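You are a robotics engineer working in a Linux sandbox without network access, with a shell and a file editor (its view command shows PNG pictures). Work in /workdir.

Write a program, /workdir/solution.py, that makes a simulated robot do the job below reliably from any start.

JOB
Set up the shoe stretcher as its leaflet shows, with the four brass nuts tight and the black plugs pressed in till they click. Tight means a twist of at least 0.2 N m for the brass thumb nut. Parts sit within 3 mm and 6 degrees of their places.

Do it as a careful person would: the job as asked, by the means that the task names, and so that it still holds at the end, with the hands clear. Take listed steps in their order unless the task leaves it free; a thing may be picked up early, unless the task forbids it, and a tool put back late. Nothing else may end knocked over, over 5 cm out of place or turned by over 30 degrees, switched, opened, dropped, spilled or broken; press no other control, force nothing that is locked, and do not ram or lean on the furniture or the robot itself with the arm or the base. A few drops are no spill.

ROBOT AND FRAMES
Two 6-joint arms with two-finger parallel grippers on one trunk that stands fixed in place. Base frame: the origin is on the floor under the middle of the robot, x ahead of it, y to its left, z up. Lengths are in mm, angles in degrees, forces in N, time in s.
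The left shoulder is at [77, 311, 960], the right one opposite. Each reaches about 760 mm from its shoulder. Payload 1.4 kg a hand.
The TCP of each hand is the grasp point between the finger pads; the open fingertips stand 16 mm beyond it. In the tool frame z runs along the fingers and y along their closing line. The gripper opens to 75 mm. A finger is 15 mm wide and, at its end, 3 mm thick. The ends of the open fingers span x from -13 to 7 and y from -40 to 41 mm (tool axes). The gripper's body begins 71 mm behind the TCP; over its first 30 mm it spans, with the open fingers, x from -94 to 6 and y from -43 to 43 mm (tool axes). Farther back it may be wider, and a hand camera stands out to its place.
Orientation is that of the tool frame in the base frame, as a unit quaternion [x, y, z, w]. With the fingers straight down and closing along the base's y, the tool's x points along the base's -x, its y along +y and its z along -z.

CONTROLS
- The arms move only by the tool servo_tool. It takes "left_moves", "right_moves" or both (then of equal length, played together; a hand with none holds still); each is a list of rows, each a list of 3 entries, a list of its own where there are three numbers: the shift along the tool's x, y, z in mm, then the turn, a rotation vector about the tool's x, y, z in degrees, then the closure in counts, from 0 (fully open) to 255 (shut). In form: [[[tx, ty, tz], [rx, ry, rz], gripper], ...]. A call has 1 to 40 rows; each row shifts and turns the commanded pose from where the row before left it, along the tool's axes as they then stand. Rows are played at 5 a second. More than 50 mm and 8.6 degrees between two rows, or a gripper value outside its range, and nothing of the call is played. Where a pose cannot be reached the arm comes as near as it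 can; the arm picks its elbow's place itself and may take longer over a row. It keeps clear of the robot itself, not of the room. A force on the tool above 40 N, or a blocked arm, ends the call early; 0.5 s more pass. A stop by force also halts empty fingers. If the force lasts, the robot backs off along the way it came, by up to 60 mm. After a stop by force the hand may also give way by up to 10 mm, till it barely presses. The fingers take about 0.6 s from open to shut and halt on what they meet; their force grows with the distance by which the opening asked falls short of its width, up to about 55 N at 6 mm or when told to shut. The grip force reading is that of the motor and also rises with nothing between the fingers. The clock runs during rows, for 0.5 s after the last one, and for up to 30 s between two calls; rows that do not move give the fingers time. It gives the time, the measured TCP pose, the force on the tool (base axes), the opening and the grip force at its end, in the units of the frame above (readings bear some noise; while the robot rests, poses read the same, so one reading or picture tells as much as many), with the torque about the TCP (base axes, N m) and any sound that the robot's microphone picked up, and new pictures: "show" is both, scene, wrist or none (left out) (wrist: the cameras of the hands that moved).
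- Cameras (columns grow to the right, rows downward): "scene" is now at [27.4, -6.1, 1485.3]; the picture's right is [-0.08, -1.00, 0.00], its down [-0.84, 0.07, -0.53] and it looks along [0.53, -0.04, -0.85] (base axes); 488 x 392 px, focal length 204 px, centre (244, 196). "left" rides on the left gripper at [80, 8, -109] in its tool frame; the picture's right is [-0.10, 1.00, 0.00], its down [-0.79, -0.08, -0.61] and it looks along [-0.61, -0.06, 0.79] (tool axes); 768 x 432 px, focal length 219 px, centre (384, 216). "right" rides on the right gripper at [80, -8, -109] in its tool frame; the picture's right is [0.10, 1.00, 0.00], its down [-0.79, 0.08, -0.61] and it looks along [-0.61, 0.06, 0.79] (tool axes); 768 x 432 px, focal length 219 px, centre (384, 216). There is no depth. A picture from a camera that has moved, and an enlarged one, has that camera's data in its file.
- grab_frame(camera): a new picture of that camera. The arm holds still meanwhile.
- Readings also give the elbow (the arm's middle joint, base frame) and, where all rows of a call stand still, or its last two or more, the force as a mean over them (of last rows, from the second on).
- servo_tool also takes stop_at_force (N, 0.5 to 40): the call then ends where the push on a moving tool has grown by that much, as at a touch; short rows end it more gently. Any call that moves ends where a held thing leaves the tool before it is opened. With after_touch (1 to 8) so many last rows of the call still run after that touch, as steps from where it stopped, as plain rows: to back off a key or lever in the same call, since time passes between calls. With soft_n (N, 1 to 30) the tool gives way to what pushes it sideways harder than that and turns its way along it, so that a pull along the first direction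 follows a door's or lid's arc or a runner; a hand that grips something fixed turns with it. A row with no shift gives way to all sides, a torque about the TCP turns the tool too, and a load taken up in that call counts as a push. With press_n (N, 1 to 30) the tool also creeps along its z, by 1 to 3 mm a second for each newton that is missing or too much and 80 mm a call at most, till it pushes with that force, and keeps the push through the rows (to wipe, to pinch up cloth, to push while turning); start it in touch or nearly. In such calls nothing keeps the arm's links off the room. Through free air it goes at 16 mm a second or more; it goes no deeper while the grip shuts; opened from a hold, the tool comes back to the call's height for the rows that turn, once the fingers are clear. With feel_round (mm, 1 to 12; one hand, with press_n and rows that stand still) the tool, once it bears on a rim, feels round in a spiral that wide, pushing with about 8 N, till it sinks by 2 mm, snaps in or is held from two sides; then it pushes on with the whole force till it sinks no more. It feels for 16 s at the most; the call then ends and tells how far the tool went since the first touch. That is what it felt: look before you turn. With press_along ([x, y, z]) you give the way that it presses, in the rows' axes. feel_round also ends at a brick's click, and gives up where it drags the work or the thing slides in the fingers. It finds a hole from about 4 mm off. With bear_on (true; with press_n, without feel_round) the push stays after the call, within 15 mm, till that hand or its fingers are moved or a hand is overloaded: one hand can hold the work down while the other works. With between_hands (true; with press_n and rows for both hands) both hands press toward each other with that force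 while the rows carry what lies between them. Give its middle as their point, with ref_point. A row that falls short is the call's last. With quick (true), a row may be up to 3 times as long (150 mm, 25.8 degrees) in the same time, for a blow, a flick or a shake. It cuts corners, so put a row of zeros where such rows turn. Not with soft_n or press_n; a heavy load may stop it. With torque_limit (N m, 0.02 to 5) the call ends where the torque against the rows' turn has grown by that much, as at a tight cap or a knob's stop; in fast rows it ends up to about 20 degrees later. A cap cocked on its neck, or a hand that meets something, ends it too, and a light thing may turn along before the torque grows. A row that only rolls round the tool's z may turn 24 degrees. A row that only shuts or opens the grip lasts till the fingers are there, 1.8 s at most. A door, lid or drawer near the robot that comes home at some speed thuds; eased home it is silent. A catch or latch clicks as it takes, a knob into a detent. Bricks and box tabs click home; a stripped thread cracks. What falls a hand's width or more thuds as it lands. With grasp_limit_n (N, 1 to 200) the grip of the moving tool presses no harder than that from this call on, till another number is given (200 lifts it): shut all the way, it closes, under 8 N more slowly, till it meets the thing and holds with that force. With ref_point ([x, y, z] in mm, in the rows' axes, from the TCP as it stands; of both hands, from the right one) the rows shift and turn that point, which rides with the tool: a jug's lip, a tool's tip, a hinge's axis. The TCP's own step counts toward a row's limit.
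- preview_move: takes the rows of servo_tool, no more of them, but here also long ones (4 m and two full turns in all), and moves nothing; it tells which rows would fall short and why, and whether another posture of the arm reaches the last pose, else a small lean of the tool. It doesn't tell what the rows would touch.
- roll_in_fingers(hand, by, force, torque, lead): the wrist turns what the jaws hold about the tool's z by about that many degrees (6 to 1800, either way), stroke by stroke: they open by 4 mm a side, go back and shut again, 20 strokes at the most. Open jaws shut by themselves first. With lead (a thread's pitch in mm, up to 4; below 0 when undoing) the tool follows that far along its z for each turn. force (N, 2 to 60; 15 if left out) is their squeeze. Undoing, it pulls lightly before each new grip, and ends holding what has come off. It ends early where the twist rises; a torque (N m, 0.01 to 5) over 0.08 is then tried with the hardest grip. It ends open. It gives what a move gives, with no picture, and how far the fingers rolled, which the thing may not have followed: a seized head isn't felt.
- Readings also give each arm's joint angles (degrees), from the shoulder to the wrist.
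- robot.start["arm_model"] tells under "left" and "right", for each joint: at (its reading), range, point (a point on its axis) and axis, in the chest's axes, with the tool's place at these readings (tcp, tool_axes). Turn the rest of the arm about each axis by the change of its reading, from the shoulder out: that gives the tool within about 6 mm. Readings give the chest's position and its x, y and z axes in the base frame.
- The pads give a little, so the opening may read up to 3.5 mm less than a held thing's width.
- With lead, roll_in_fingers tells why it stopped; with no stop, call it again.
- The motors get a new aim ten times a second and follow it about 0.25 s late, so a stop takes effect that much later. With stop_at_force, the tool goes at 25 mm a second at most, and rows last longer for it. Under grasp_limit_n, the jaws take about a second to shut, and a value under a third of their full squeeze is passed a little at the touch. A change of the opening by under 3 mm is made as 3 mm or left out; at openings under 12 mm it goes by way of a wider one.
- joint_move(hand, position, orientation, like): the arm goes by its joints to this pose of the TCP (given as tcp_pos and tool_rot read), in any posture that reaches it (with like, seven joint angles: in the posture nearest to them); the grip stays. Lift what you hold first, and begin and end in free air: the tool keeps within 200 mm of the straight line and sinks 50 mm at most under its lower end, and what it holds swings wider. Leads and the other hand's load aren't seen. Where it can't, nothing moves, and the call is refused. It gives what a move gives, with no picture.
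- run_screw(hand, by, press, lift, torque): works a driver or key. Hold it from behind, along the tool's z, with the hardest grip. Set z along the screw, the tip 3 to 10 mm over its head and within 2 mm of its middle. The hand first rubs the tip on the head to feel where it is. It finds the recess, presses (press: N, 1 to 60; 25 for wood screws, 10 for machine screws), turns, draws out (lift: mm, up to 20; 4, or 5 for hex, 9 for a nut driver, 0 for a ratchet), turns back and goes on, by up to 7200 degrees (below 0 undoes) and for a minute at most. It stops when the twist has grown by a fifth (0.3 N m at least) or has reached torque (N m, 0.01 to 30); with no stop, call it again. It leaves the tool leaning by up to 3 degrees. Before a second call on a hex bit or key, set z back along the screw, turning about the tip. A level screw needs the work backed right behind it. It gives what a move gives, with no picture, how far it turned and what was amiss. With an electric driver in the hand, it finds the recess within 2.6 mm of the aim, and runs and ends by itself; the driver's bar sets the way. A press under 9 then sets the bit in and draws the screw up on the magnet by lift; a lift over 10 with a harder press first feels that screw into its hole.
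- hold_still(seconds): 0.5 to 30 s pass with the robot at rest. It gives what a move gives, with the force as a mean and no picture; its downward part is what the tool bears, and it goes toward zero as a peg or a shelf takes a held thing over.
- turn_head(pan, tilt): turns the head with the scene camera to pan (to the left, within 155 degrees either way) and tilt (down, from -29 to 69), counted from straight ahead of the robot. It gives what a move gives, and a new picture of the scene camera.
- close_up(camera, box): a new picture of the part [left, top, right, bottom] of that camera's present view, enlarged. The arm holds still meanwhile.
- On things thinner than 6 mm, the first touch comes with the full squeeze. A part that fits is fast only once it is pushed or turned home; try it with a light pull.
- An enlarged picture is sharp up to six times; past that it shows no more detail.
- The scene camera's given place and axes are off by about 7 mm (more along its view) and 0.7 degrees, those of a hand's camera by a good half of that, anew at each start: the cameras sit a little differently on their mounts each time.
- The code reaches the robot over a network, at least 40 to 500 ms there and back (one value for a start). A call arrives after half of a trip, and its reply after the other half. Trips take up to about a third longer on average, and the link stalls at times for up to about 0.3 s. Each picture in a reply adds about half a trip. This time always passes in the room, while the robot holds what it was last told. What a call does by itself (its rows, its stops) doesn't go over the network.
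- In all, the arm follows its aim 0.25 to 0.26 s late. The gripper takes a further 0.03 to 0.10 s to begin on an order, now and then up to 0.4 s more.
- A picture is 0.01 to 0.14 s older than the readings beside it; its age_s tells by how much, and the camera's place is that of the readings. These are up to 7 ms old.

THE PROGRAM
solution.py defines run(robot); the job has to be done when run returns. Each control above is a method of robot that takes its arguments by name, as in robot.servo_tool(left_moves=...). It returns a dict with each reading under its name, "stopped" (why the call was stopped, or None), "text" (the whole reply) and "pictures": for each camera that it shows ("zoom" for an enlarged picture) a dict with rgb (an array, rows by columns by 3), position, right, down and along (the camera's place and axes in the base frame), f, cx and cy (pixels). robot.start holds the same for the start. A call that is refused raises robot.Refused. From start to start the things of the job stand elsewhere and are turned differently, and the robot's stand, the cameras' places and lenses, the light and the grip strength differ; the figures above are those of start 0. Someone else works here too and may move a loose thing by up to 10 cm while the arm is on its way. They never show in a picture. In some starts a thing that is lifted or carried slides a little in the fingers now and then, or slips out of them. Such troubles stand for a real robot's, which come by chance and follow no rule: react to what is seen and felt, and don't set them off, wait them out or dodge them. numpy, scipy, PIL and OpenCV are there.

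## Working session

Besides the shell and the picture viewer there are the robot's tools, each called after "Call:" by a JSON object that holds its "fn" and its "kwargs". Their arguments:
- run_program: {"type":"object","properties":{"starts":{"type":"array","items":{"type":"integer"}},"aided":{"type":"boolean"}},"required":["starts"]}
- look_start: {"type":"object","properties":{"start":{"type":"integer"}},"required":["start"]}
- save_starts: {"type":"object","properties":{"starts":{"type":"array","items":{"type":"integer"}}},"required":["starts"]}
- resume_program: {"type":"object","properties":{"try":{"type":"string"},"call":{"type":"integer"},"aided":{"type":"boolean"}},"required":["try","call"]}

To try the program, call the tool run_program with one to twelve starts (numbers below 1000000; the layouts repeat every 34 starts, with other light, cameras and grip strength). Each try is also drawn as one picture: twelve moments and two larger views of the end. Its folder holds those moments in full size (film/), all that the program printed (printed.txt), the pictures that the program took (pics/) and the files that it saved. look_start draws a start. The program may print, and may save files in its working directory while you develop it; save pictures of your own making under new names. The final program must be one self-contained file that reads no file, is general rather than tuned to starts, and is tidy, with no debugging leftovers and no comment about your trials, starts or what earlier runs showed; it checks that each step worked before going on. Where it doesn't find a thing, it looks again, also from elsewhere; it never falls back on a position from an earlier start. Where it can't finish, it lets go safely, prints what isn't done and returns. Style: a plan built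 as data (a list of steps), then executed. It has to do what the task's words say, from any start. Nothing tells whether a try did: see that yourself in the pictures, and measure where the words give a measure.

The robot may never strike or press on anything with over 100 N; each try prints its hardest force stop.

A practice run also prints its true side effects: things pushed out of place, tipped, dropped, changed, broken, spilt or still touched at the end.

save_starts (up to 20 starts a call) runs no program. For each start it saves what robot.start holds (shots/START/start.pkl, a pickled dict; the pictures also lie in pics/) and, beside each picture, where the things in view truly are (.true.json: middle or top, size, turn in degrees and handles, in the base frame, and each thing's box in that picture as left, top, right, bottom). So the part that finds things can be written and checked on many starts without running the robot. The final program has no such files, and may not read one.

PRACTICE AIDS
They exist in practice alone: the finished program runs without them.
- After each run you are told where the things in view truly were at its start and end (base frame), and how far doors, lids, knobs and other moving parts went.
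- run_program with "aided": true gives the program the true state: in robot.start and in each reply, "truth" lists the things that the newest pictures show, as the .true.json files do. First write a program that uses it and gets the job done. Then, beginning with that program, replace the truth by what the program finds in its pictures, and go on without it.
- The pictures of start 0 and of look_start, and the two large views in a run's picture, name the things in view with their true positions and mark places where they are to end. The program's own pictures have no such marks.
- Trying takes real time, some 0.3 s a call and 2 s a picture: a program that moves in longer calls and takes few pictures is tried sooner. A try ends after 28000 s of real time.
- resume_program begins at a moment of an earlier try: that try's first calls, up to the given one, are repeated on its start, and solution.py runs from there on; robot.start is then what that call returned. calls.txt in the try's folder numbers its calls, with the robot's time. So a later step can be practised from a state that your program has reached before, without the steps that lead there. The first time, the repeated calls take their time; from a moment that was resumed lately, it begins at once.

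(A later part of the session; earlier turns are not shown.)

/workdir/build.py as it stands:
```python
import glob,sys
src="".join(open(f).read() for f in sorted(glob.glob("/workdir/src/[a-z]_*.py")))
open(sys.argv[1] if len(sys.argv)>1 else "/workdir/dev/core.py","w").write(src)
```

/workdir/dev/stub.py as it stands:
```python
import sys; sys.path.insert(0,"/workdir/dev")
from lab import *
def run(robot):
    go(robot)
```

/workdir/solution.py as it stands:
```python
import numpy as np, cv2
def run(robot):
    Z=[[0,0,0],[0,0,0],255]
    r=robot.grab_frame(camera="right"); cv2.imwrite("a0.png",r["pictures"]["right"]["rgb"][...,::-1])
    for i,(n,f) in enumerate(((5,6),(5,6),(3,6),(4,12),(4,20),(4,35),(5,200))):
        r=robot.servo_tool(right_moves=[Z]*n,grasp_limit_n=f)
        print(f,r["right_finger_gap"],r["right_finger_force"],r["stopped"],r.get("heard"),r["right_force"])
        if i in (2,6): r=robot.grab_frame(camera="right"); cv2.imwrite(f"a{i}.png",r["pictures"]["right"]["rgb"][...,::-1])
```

View /workdir/v/m.png

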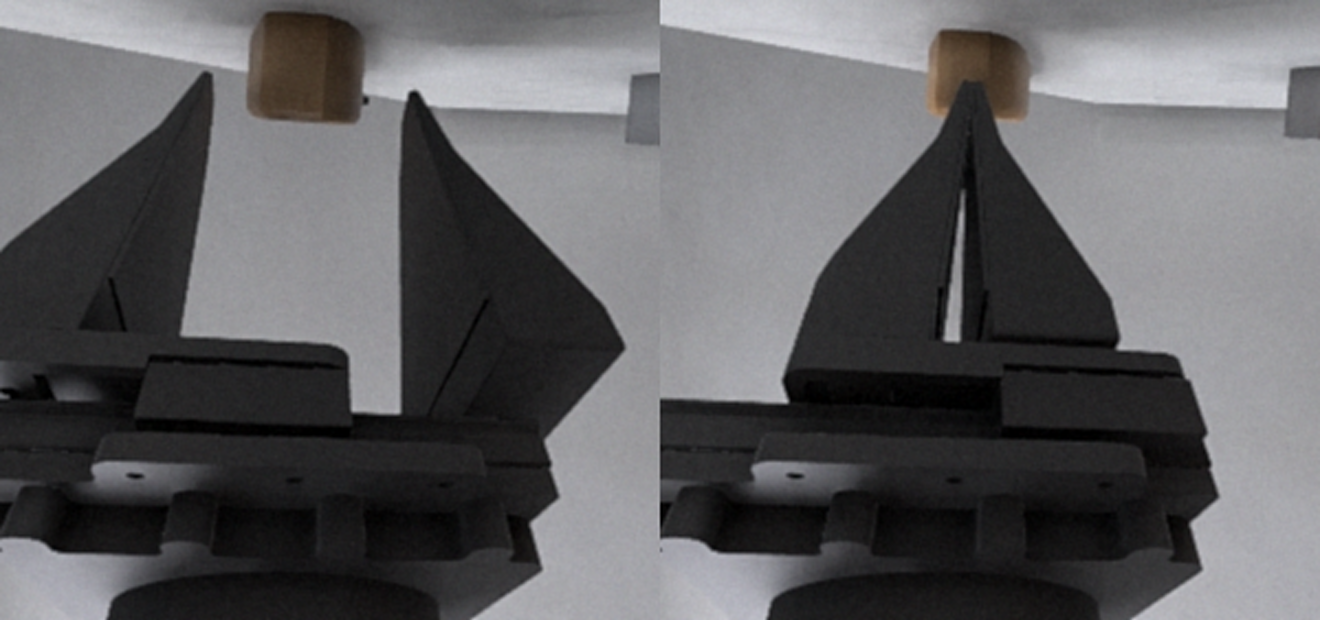

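```bash
cd /workdir && python3 build.py && cp dev/stub.py solution.py && wc -l src/* && cat src/i_hands.py
```

```text
   171 src/a_geometry.py
   129 src/b_shapes.py
   146 src/c_vision.py
   330 src/d_arm.py
   249 src/e_search.py
   218 src/f_room.py
   432 src/g_plans.py
   256 src/h_job.py
   529 src/i_hands.py
    91 src/z_plan.py
  2551 total


# ---------------------------------------------------------------- handling

# Readings of the twist on a nut (N m), which include up to 0.2 of the joints' friction: the aim, and the least.
FIRM, TIGHT = .58, .46
# The cost of a grasp above which it pays to move other parts out of its way.
AWKWARD = 19.


class Hold:
    """A part in a hand; grasp is the tool's pose in the part's frame."""

    def __init__(self, arm, part, grasp):
        self.arm, self.part, self.grasp, self.width = arm, part, grasp, arm.gap + 1
        self.taken, self.source = resting(part.kind, 0, 0, 0) @ grasp, arm.tool()

    def pose(self):
        return self.arm.tool() @ inv(self.grasp)

    def laying_grasp(self):
        """The grasp to lay the part down with: the hand leans as when it took it, if the part will then settle flat."""
        pose = self.taken @ inv(self.grasp)
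        if lean(pose @ inv(RESTING[self.part.kind])) > (10 if self.part.kind == "plug" else 25):
            return self.grasp
        sunk = max(TABLE - at(pose, self.part.shape.points)[:, 2].min(), 0)
        return inv(resting(self.part.kind, *spot(self.part.kind, pose))) @ shift(z=sunk) @ self.taken


class Hands(Eyes):
    """Picks parts up, sets them down and fits them; aim is the arm and tool pose being worked toward."""

    hold = aim = None

    def move(self, arm, tool, step=8., rest=2):
        stopped = arm.line(shift(*-arm.bias) @ tool, step, rest=rest)
        if stopped:
            raise Trouble(stopped)

    def follow(self, arm, tools, press=0., **options):
        path = arm.calibration.joints(shift(*-arm.bias) @ tools)
        return arm.send(arm.lead(path) + arm.yielding(path, tools[0, :3, 3], press * DOWN), **options)

    def sink(self, arm, tool, height, tolerance):
        """Comes straight down to a pose from this height, again until the miss (along, across the fingers, up) is small."""
        across = turn("z", heading(tool @ turn("z", 90)) - 90)[:3, :3]
        for tries in range(8):
            if tries or arm.tool()[2, 3] < tool[2, 3] + height - 6:
                self.move(arm, shift(z=height) @ tool, 12, 1)
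            self.move(arm, tool, 6, 3)
            miss = arm.tool()[:3, 3] - tool[:3, 3]
            note("sink", miss @ across, arm.bias)
            if 0 < miss[2] < 3.5 and arm.force[2] > 10:
                miss[2] = 0
            if tries and miss[2] > 3.5 and arm.force[2] > 7:
                raise Trouble("the fingers have come down on something")
            arm.correct(miss)
            if (np.abs(miss @ across) < np.multiply(tolerance, 1 + tries / 10)).all():
                return
        raise Trouble("the hand did not get to its place")

    def best_tool(self, arm, part, pose, grasp, width, seated=False):
        return [x[0, 0] for x in best_spin(arm, self.room.relief(part), part.kind, pose[None], grasp[None], width, seated)]

    def choose(self, kind, seat):
        """The loose part of this kind that is easiest to bring to the seat."""
        if self.room.lost or not self.room.loose(kind):
            self.search(kind)
        parts = self.room.loose(kind)
        if len(parts) == 1:
            return parts[0]
        return min(parts, key=lambda part: Route(self.room, self.room.relief(part), part, seat).cost
                   + np.linalg.norm(part.middle() - seat[:3, 3]) / 200)

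    def approach(self, part, goal):
        """Brings a hand over the part and looks at it there; gives the route that it is to take, or a drag."""
        looked = None
        for looks in range(9):
            reluctance = [0 if looked in (None, arm) else 2.5 * looks for arm in self.arms]
            move = best_move(self.room, self.room.relief(part), part, goal, reluctance)
            note("route", part.kind, move.arm.name, move.cost, getattr(move, "way", None), getattr(move, "firm", None))
            if move.cost > AWKWARD and goal.ndim == 2 and looks < 5 and self.clear_round(part, goal, move.cost):
                looked = None
            elif not np.isfinite(move.cost):
                if not self.find_again(part) and looks:
                    raise Trouble(f"no way to grip the {part.kind} was found")
            elif looked is move.arm:
                self.aim = move.arm, move.tool
                return move
            else:
                looked = move.arm if self.inspect(part, move) else None
        raise Trouble(f"no hand settled on the {part.kind}")

    def inspect(self, part, move):
        """Looks at a part with the hand that is to take it; tells whether that has settled where it lies."""
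        arm, tool = self.aim = move.arm, move.tool
        arm.set_grip(max(move.gap, 25))
        heights = np.arange(HOVER + 90 * ramp(-tool[2, 0], .3, .82), 19, -10)
        back = unit((arm.shoulder() - part.middle()) * (1, 1, 0)) * 30 * ramp(arm.calibration.joints(tool)[2], 65, 35)
        q = arm.calibration.joints(shift(*back[:2], heights) @ tool)
        q = q[hand_room(arm, self.room.relief(), q, arm.gap, NOTHING) > 0]
        if len(q):
            self.travel(arm, q[0], rest=3)
        if not len(q) or not self.see_loose(arm, part):
            return not self.find_again(part)
        if part.ambiguous:
            self.find_again(part)
            part.ambiguous = False
            return False
        return True

    def clear_round(self, part, seat, cost):
        """Moves one of the loose parts that keep the hands from a part; tells whether there was one."""
        others = in_the_way(self.room, part, seat, cost)
        note("in the way", [other.kind for other in others])
        if others:
            other = min(others, key=lambda other: grip_costs(self.room, self.room.relief(other), other).min())
            self.move_aside(other, [zone(part.middle(), 190)])
        return bool(others)

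    def move_aside(self, part, more):
        """Lays a loose part in a place that leaves room for these things (shape, pose)."""
        stops = self.room.stops(self.room.relief(part, more=more), part.kind)
        for _ in range(6 if len(stops) else 0):
            move = self.approach(part, stops)
            if not isinstance(move, Drag):
                self.pick(part, move)
                return self.set_down(move.stops, move.rest)
            self.drag(part, move)
        raise Trouble(f"the {part.kind} could not be moved aside")

    def drag(self, part, drag):
        arm, tool = drag.arm, drag.tool
        arm.set_grip(0, rest=5)
        self.travel(arm, arm.calibration.joints(shift(z=25) @ tool), rest=1)
        self.sink(arm, shift(z=7) @ tool, 18, (1.6, 1.6, 2.5))
        self.move(arm, shift(z=-2) @ tool, 4)
        start = arm.tool()
        note("drag from", start[:3, 3] - tool[:3, 3], arm.force)
        steps = np.linspace(0, 1, int(np.linalg.norm(drag.way) / 4))[:, None]
        path = arm.calibration.joints(shift(*(steps * drag.way).T) @ start)
        points = at(start, (0, 0, 16)) + steps * drag.way
        force = 3.5 * DOWN + 1.5 * unit(drag.way)
        arm.send(arm.lead(path) + [arm.yielding(q, point, force) for q, point in zip(path, points)])
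        note("dragged", arm.tool()[:3, 3] - start[:3, 3], arm.force)
        part.pose, part.ambiguous = shift(*(arm.tool() - start)[:2, 3]) @ part.pose, part.kind == "plug"
        self.move(arm, shift(z=30) @ arm.tool(), 6)

    def pick(self, part, route):
        arm, tool, gap, small = route.arm, route.tool, route.gap, part.kind in ("plug", "nut")
        depth = at(part.pose, part.shape.points)[:, 2].max() - at(tool, (0, 0, 16))[2] + 9
        if abs(arm.gap - gap) > 1.5:
            arm.set_grip(gap)
        self.travel(arm, arm.calibration.joints(shift(z=max(HOVER, depth + 15)) @ tool), rest=1)
        self.sink(arm, shift(z=depth) @ tool, 18, (3, (gap - route.width) / 4, 3))
        self.sink(arm, tool, depth, (1.8, 1.3, 1.5) if small else (4, 3, 2))
        grasp = route.grasp @ twist(untwist(inv(tool) @ arm.tool()) * (1, 0, 1, 0, 1, 0))
        if small:
            arm.set_grip(0, rest=10, grasp_limit_n=6)
            note("touched", arm.gap)
        arm.set_grip(0, rest=6, grasp_limit_n=200)
        note("gripped", arm.gap, route.width)
        if arm.gap < .6 * min(route.width, GRASPS[part.kind].width.min()) - 2:
            self.let_go(arm, gap)
            raise Trouble(f"the {part.kind} was missed")
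        self.hold, part.tip = Hold(arm, part, grasp), np.eye(4)
        self.move(arm, shift(z=25) @ arm.tool(), rest=3)

    def fetch(self, part, seat):
        """Gets a part into a hand so that it can be fitted; gives the seat as turned for that hand, and the opening there."""
        for _ in range(8):
            route = self.approach(part, seat)
            if isinstance(route, Drag):
                self.drag(part, route)
                continue
            self.pick(part, route)
            hold = self.hold
            seen = self.see_held(hold.arm, part, hold.grasp)
            if seen is None:
                self.carry(shift(z=catches(part.kind, seat)[0] + 60) @ hold.pose())
                seen = self.see_held(hold.arm, part, hold.grasp)
            if seen is not None:
                hold.grasp = seen
                cost, tool, gap = self.best_tool(hold.arm, part, shift(z=2) @ seat, seen, hold.width, True)
                note("fit cost", cost)
                if route.firm and cost < route.rest.min(initial=np.inf) + 3:
                    return shift(*seat[:3, 3]) @ turn("z", heading(tool @ inv(seen))), gap
            self.set_down(route.stops, route.rest)
        raise Trouble(f"the {part.kind} could not be held the right way")

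    def bring_in(self):
        """Rakes the parts that lie beyond the hands' reach nearer."""
        if self.room.lost:
            self.search()
        for part in sorted(self.room.loose(*NEEDED), key=self.room.remoteness):
            if self.room.remoteness(part) > REACH:
                self.find_again(part)
            for _ in range(7):
                rake = self.room.remoteness(part) > REACH and best_rake(self.room, part)
                if not rake:
                    break
                if rake.met:
                    other = min(rake.met, key=lambda other: grip_costs(self.room, self.room.relief(other), other).min())
                    self.move_aside(other, [zone(place, 130) for place in (part.middle() + rake.way, *at(rake.path[::6], [(-70, 0, 0)])[:, 0])])
                else:
                    self.rake(part, rake)

    def rake(self, part, rake):
        self.fetch(rake.toe, rake.path[0])
        arm, rake = self.hold.arm, Rake(self.room, part, rake.toe, self.hold.grasp)
        if np.isfinite(rake.cost) and not rake.met:
            tools = rake.path @ self.hold.grasp
            self.carry(shift(z=HOVER) @ rake.path[0])
            self.sink(arm, tools[0], HOVER, (5, 3, 3))
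            self.follow(arm, tools[1:])
            note("raked", arm.tool()[:3, 3] - tools[-1, :3, 3], arm.force)
            part.pose, part.ambiguous = shift(*rake.way) @ part.pose, part.kind == "plug"
            self.move(arm, shift(*-.1 * rake.way[:2], HOVER) @ arm.tool(), 5)
        self.set_down()
        self.find_again(part)

    def make_room(self, kind, coming):
        """Moves the loose parts of a kind that the coming ones (kind, seat) would shut in."""
        if self.room.lost:
            self.search(kind)
        more = [(SHAPES[other], seat) for other, seat in coming]
        for part in self.room.loose(kind):
            now, later = (grip_costs(self.room, self.room.relief(part, more=things), part).min() for things in ((), more))
            if later > now + 3:
                self.move_aside(part, more)

    def carry(self, pose):
        hold = self.hold
        q = hold.arm.calibration.joints(pose @ hold.grasp)
        self.travel(hold.arm, q, at(inv(hold.grasp), SURFACES[hold.part.kind]), hold.part, rest=3)

    def let_go(self, arm, gap):
        arm.set_grip(gap)
        self.hold = None
        self.move(arm, shift(z=HOVER) @ arm.tool(), 6)

    def set_down(self, stops=(), rest=0.):
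        """Lays the held part on the table, at the stop from which the rest of its way is cheapest."""
        arm, part, relief = self.hold.arm, self.hold.part, self.room.relief(self.hold.part)
        if not len(stops):
            stops, rest = self.room.stops(relief, part.kind), 0.
        grasp = self.hold.laying_grasp()
        cost, tools, gaps = (x[:, 0] for x in best_spin(arm, relief, part.kind, shift(z=3) @ stops, grasp[None], self.hold.width))
        k = (cost + rest + np.linalg.norm(tools[:, :2, 3] - arm.tool()[:2, 3], axis=1) / 1000).argmin()
        note("set down", cost[k], (cost + rest)[k], np.array(spot(part.kind, stops[k])))
        if not np.isfinite(cost[k]):
            return self.tip_off()
        self.aim = arm, tools[k]
        self.carry(shift(z=HOVER) @ tools[k] @ inv(self.hold.grasp))
        self.move(arm, shift(z=-5) @ tools[k], 5)
        note("laid", untwist(inv(tools[k]) @ arm.tool()), arm.force)
        part.pose = resting(part.kind, *spot(part.kind, arm.tool() @ inv(grasp)))
        arm.send([arm.q], rest=1)
        self.let_go(arm, gaps[k])

    def put_back(self):
        """Lays the held part down where it was taken."""
        hold = self.hold
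        self.carry(shift(z=HOVER) @ hold.source @ inv(hold.grasp))
        self.move(hold.arm, hold.source, 5)
        self.let_go(hold.arm, hold.width + 10)
        self.room.lose(hold.part)

    def tip_off(self):
        """Lets go of a part that cannot be laid flat, low over the table and leaning toward its proper side."""
        hold, arm, part, relief = self.hold, self.hold.arm, self.hold.part, self.room.relief(self.hold.part)
        costs, heights = releases(arm, part.kind, hold.grasp, hold.width)
        best = np.argsort(costs)[:40:2]
        spots = np.array([shift(x, y, TABLE) @ turn("z", np.arange(0, 360, 20.))
                          for x, y in self.room.free_spots(relief, 30, 10)]).reshape(-1, 1, 4, 4)
        poses = spots @ shift(z=heights[best]) @ leaning(part.kind, DOWNS[best])
        cost = assess(arm, relief, poses @ hold.grasp, hold.width)[0]
        cost += costs[best] + ROOM_COST[relief.room(at(poses, SURFACES[part.kind]), 0, 0)] + np.arange(len(spots))[:, None] / 60
        if not np.isfinite(cost).any():
            raise Trouble(f"there is no place to lay the {part.kind}")
        k = np.unravel_index(cost.argmin(), cost.shape)
        note("tip off", cost[k], DOWNS[best[k[1]]], heights[best[k[1]]], float(LIES[part.kind].turns[best[k[1]]]), DOWNS[best[k[1]]] @ hold.grasp[:3, :3])
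        self.aim = arm, poses[k] @ hold.grasp
        self.carry(shift(z=HOVER) @ poses[k])
        self.move(arm, shift(z=-5) @ poses[k] @ hold.grasp, 5)
        part.pose, self.hold = hold.pose(), None
        self.room.upset.add(part.kind)
        for more in (8, 20):
            arm.set_grip(hold.width + more, rest=6)
        self.move(arm, shift(z=15) @ arm.tool() @ shift(z=-45), 4)
        self.find_again(part, fallen=True)

    def push(self, arm, point, forces, rest=3):
        """Presses down with these forces in turn at a point of the hand; the reason if the robot stopped.

        Far out the push leans away from the wrist, which is too soft to bear it otherwise."""
        lever = point - arm.calibration.frames(arm.q)[3][:3, 3]
        slope = lever[:2] / -lever[2]
        way = np.r_[unit(slope) * np.clip(np.linalg.norm(slope) - .16, 0, .3), -1]
        return arm.send([arm.q + arm.yielding(arm.q, point, force * way) for force in forces], rest=rest)

    def shake(self, pose, strength):
        """Bears down on the held part while rocking it sideways and about its upright axis."""
        arm, place = self.hold.arm, self.hold.pose()[:3, 3]
        phase = np.linspace(0, 4 * np.pi, 33)[1:]
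        sideways = (3.5 + strength) * np.sin(phase)[:, None] * np.where(phase[:, None] <= 2 * np.pi, (1, 0, 0), (0, 1, 0))
        poses = shift(*place) @ turn("z", (1 + .8 * strength) * np.sin(1.5 * phase)) @ frame(pose[:3, :3], (0, 0, 0))
        path = arm.calibration.joints(poses @ self.hold.grasp)
        leads = [arm.yielding(q, place, force + (3 + strength) * DOWN) for q, force in zip(path, sideways)]
        stopped = arm.send(arm.lead(path) + leads, rest=1)
        if stopped:
            raise Trouble(stopped)

    def look_again(self):
        """Measures anew where the hand is and how the part lies in it."""
        hold = self.hold
        self.see_plate(hold.arm, hold.arm.look())
        seen = self.see_held(hold.arm, hold.part, hold.grasp)
        if seen is None:
            raise Trouble(f"the {hold.part.kind} is not seen in the hand")
        hold.grasp = seen

    def thread_on(self, seat):
        """Lowers the held part until it has caught its first pin or hole."""
        hold, arm, top, hunt = self.hold, self.hold.arm, catches(self.hold.part.kind, seat)[0], Hunt()
        self.aim = arm, seat @ hold.grasp
        self.carry(shift(z=top + 20) @ seat)
        for tries in range(30):
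            aim = shift(*hunt.aim()) @ seat
            if tries % 5 == 0:
                self.look_again()
                if not np.isfinite(assess(arm, self.room.relief(hold.part), (shift(z=8) @ seat @ hold.grasp)[None], hold.width - 4, top + 8)[0][0]):
                    raise Trouble(f"the {hold.part.kind} has turned in the fingers")
                self.move(arm, shift(z=top + 16) @ aim @ hold.grasp, 12, 1)
            self.move(arm, shift(z=top - 5.5) @ aim @ hold.grasp, 5)
            miss = hold.pose()[:3, 3] - aim[:3, 3]
            note("peck", miss - (0, 0, top), hunt.aim(), arm.bias, untwist(inv(aim) @ hold.pose())[3:], arm.force)
            if miss[2] < top - 2.6 - ramp(np.linalg.norm(miss[:2]), 1.5, 3.5):
                return
            hunt.missed(miss[:2] + hunt.aim())
            arm.correct(miss * (1, 1, 0))
            self.move(arm, shift(*hunt.aim(), top + 16) @ seat @ hold.grasp, 12, 3 if tries % 5 == 4 else 1)
        raise Trouble(f"the {hold.part.kind} did not catch")

    def work_down(self, seat, pitched):
        """Slides a part that has caught down its pins, shaking it where it sticks; gives the height left, if it is on them."""
        def height():
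            return hold.pose()[2, 3] - seat[2, 3]

        hold, stuck = self.hold, 0
        while height() > 2.6 and stuck < 4:
            before = height()
            level = max([level for level in catches(hold.part.kind, seat) if level < before + 2.2] + [3])
            pose = pitched if level > 3 else seat
            if stuck:
                self.shake(pose, stuck)
            else:
                self.move(hold.arm, shift(z=level - 5.5) @ pose @ hold.grasp, 5)
            note("down", stuck, level, untwist(inv(seat) @ hold.pose()), hold.arm.force)
            if np.linalg.norm((hold.pose() - seat)[:2, 3]) > 5.5:
                return np.inf
            stuck = 0 if height() < level - 2.2 or height() < before - 2.5 and stuck else stuck + 1
        return height()

    def slide_on(self, kind, seat):
        """Fits a part over its pins."""
        part = self.choose(kind, seat)
        seat, gap = self.fetch(part, seat)
        arm, pitched = self.hold.arm, seat @ turn("y", -3.5 * ("toe" in kind))
        for _ in range(4):
            self.thread_on(pitched)
            if self.work_down(seat, pitched) < 4:
                part.pose, part.fitted, grasp = seat, True, self.hold.grasp
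                self.let_go(arm, gap)
                height = self.see_fitted(arm, part)
                if height < 4:
                    return
                part.pose, part.fitted = shift(z=height) @ seat, False
                self.travel(arm, arm.calibration.joints(shift(z=HOVER) @ part.pose @ grasp))
                self.sink(arm, part.pose @ grasp, HOVER, (3, 2, 2))
                arm.set_grip(0, rest=6)
                self.hold = Hold(arm, part, grasp)
            self.move(arm, shift(z=catches(kind, seat)[0] + 20 + (seat - self.hold.pose())[2, 3]) @ arm.tool())
        raise Trouble(f"the {kind} sticks on its pins")

    def touch_pose(self, point, without=None):
        """The arm and the tool's pose that best set the shut fingertips on a point."""
        tools, relief, choices = tips_on(point, range(-15, 50, 5)), self.room.relief(without), []
        for arm in self.arms:
            for cost, tool, q in zip(assess(arm, relief, tools, 0.)[0], tools, arm.calibration.joints(tools)):
                if np.isfinite(cost):
                    choices.append((cost + 3 * np.linalg.norm(arm.yielding(q, point, DOWN)[3:]), arm, tool))
        if not choices:
            raise Trouble("no hand can get there")
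        return min(choices, key=lambda choice: choice[0])[1:]

    def plug_in(self, kind, seat):
        """Stands a plug in its hole."""
        part = self.choose(kind, seat)
        seat, gap = self.fetch(part, seat)
        arm = self.hold.arm
        self.link.heard.clear()
        self.thread_on(seat)
        self.move(arm, shift(z=-1) @ seat @ self.hold.grasp, 5)
        note("in", untwist(inv(seat) @ self.hold.pose()), arm.force)
        part.pose, part.fitted = shift(z=2) @ seat, True
        self.let_go(arm, gap)
        self.see_fitted(arm, part)

    def clicked(self):
        return any("snap" in sound or "click" in sound for sound in self.link.heard)

    def press_home(self, kind, seat):
        """Presses a plug that stands in its hole until it clicks."""
        part = self.room.fitted(kind, seat)
        if self.clicked():
            return
        arm, tool = self.aim = self.touch_pose(at(part.pose, (0, 0, 13)), part)
        self.travel(arm, arm.calibration.joints(shift(z=30) @ tool), rest=3)
        self.see_plate(arm, arm.look())
        fit = track(self.close_look(arm, part, 10), part.shape, inv(arm.camera()) @ part.pose, spread(1.5, 1.5, .7, 1, 1, .01),
                    self.cover(arm, part)[:1], (4, 2.5, 1.5, 1))
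        off = (arm.camera() @ fit.pose)[:3, 3] - part.pose[:3, 3]
        note("standing", fit.share, off)
        tool, top = shift(*off[:2]) @ tool, at(part.pose, (0, 0, 13))
        arm.set_grip(0, rest=5)
        self.sink(arm, shift(z=4) @ tool, 14, (1.8, 1.3, 2.5))
        self.move(arm, shift(z=-2) @ tool, 4)
        for force in (8, 13, 17, 20, 23, 26):
            stopped = self.push(arm, top, (force - 3, force))
            note("push", force, arm.tool()[:3, 3] - tool[:3, 3], arm.force)
            slid_off = tool[2, 3] - arm.tool()[2, 3] > 3.5 + force / 2
            if self.clicked() or stopped or slid_off:
                break
        self.push(arm, top, np.multiply((.6, .3, 0), max(arm.force[2], 0)), 0)
        self.move(arm, shift(z=30) @ tool)
        if not self.clicked():
            raise Trouble("the plug did not click")
        part.pose = shift(z=-2) @ part.pose

    def longest_stroke(self, part, seat):
        """The arm and the tool's poses for the longest clockwise turn of a nut."""
        relief, choices = self.room.relief(part), []
        for arm in self.arms:
            yaws = arm.bearing(seat[:3, 3]) + np.arange(120, -121, -7.5)
            for tilt in (0, 8, 14, 20, 26, 32, 38):
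                hand = hand_pose(0, tilt)
                grasp = shift(-at(hand, BITE)[0], 0, 5.5 - at(hand, [(-5, 0, 16), (6.5, 0, 16)])[:, 2].min()) @ hand
                tools = seat @ turn("z", yaws) @ grasp
                cost = assess(arm, relief, tools, 27., 30)[0]
                for run, in ndimage.find_objects(ndimage.label(cost < 2)[0]):
                    choices.append((len(cost[run]) - tilt / 4 - cost[run].sum() / 2, arm, tools[run]))
        _, arm, tools = max(choices, key=lambda choice: choice[0], default=(0, None, ()))
        if len(tools) < 7:
            raise Trouble("no hand can turn the nut")
        return arm, tools

    def grip_nut(self, arm, force):
        arm.set_grip(0, rest=6, grasp_limit_n=force)
        if not 22 < arm.gap < 29:
            raise Trouble("the nut is not between the fingers")

    def run_down(self, arm, tools):
        """One stroke on a nut, and the way back; tells whether the nut has met resistance."""
        self.grip_nut(arm, 35)
        stopped = self.follow(arm, tools[1:], 2., torque_limit=.25)
        resists = arm.torque[2] > .35 or bool(stopped)
        note("stroke", stopped, arm.torque[2], arm.gap)
        arm.set_grip(38, rest=3)
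        reached = np.abs(wrap(heading(tools) - heading(arm.tool()))).argmin()
        stopped = self.follow(arm, tools[reached::-1])
        if stopped:
            raise Trouble(stopped)
        note("back", arm.tool()[:3, 3] - tools[0, :3, 3], arm.bias)
        arm.correct(arm.tool()[:3, 3] - tools[0, :3, 3])
        return resists

    def wind_up(self, arm, tools):
        """Turns a nut on in small steps with the hardest grip; gives the highest twist that the motors read."""
        self.grip_nut(arm, 200)
        most = 0
        for tool in [tool @ twist(untwist(inv(tool) @ following) * part)
                     for tool, following in zip(tools[:6], tools[1:]) for part in (.5, 1)]:
            if self.follow(arm, tool[None]):
                raise Trouble("the arm stopped while tightening")
            most = max(most, arm.torque[2])
            note("wind", arm.torque[2])
            if most > FIRM:
                break
        arm.set_grip(38, rest=3)
        return most

    def tighten(self, kind, seat):
        """Screws a nut down its post until it is tight."""
        part = self.room.fitted(kind, seat)
        arm, tools = self.longest_stroke(part, seat)
        self.aim = arm, tools[0]
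        note("strokes", arm.name, len(tools), lean(tools[0]))
        arm.set_grip(40)
        self.travel(arm, arm.calibration.joints(shift(z=30) @ tools[0]), rest=3)
        self.see_plate(arm, arm.look())
        self.sink(arm, tools[0], 30, (2.5, 2.5, 2))
        for _ in range(int(4000 / (7.5 * len(tools))) + 2):
            if self.run_down(arm, tools):
                most = self.wind_up(arm, tools)
                if most > TIGHT:
                    break
                self.follow(arm, tools[6::-1])
        else:
            raise Trouble("the nut does not get tight")
        self.let_go(arm, 40)
        part.pose = seat
        if self.see_fitted(arm, part) > 4:
            raise Trouble("the nut is tight but not down")


class Hunt:
    """Where a pin or hole may be, given the places where a part has missed it."""

    PLACES = np.stack(np.meshgrid(*[np.arange(-5, 5.1, .5)] * 2, indexing="ij"), -1)

    def __init__(self):
        self.chance = (1 + (self.PLACES ** 2).sum(-1) / 3) ** -2.5

    def missed(self, place):
        self.chance *= 1 - .8 * ramp(np.linalg.norm(self.PLACES - place, axis=-1), 1.8, .6)

    def aim(self):
        return self.PLACES.reshape(-1, 2)[ndimage.gaussian_filter(self.chance, 2).argmax()]
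```

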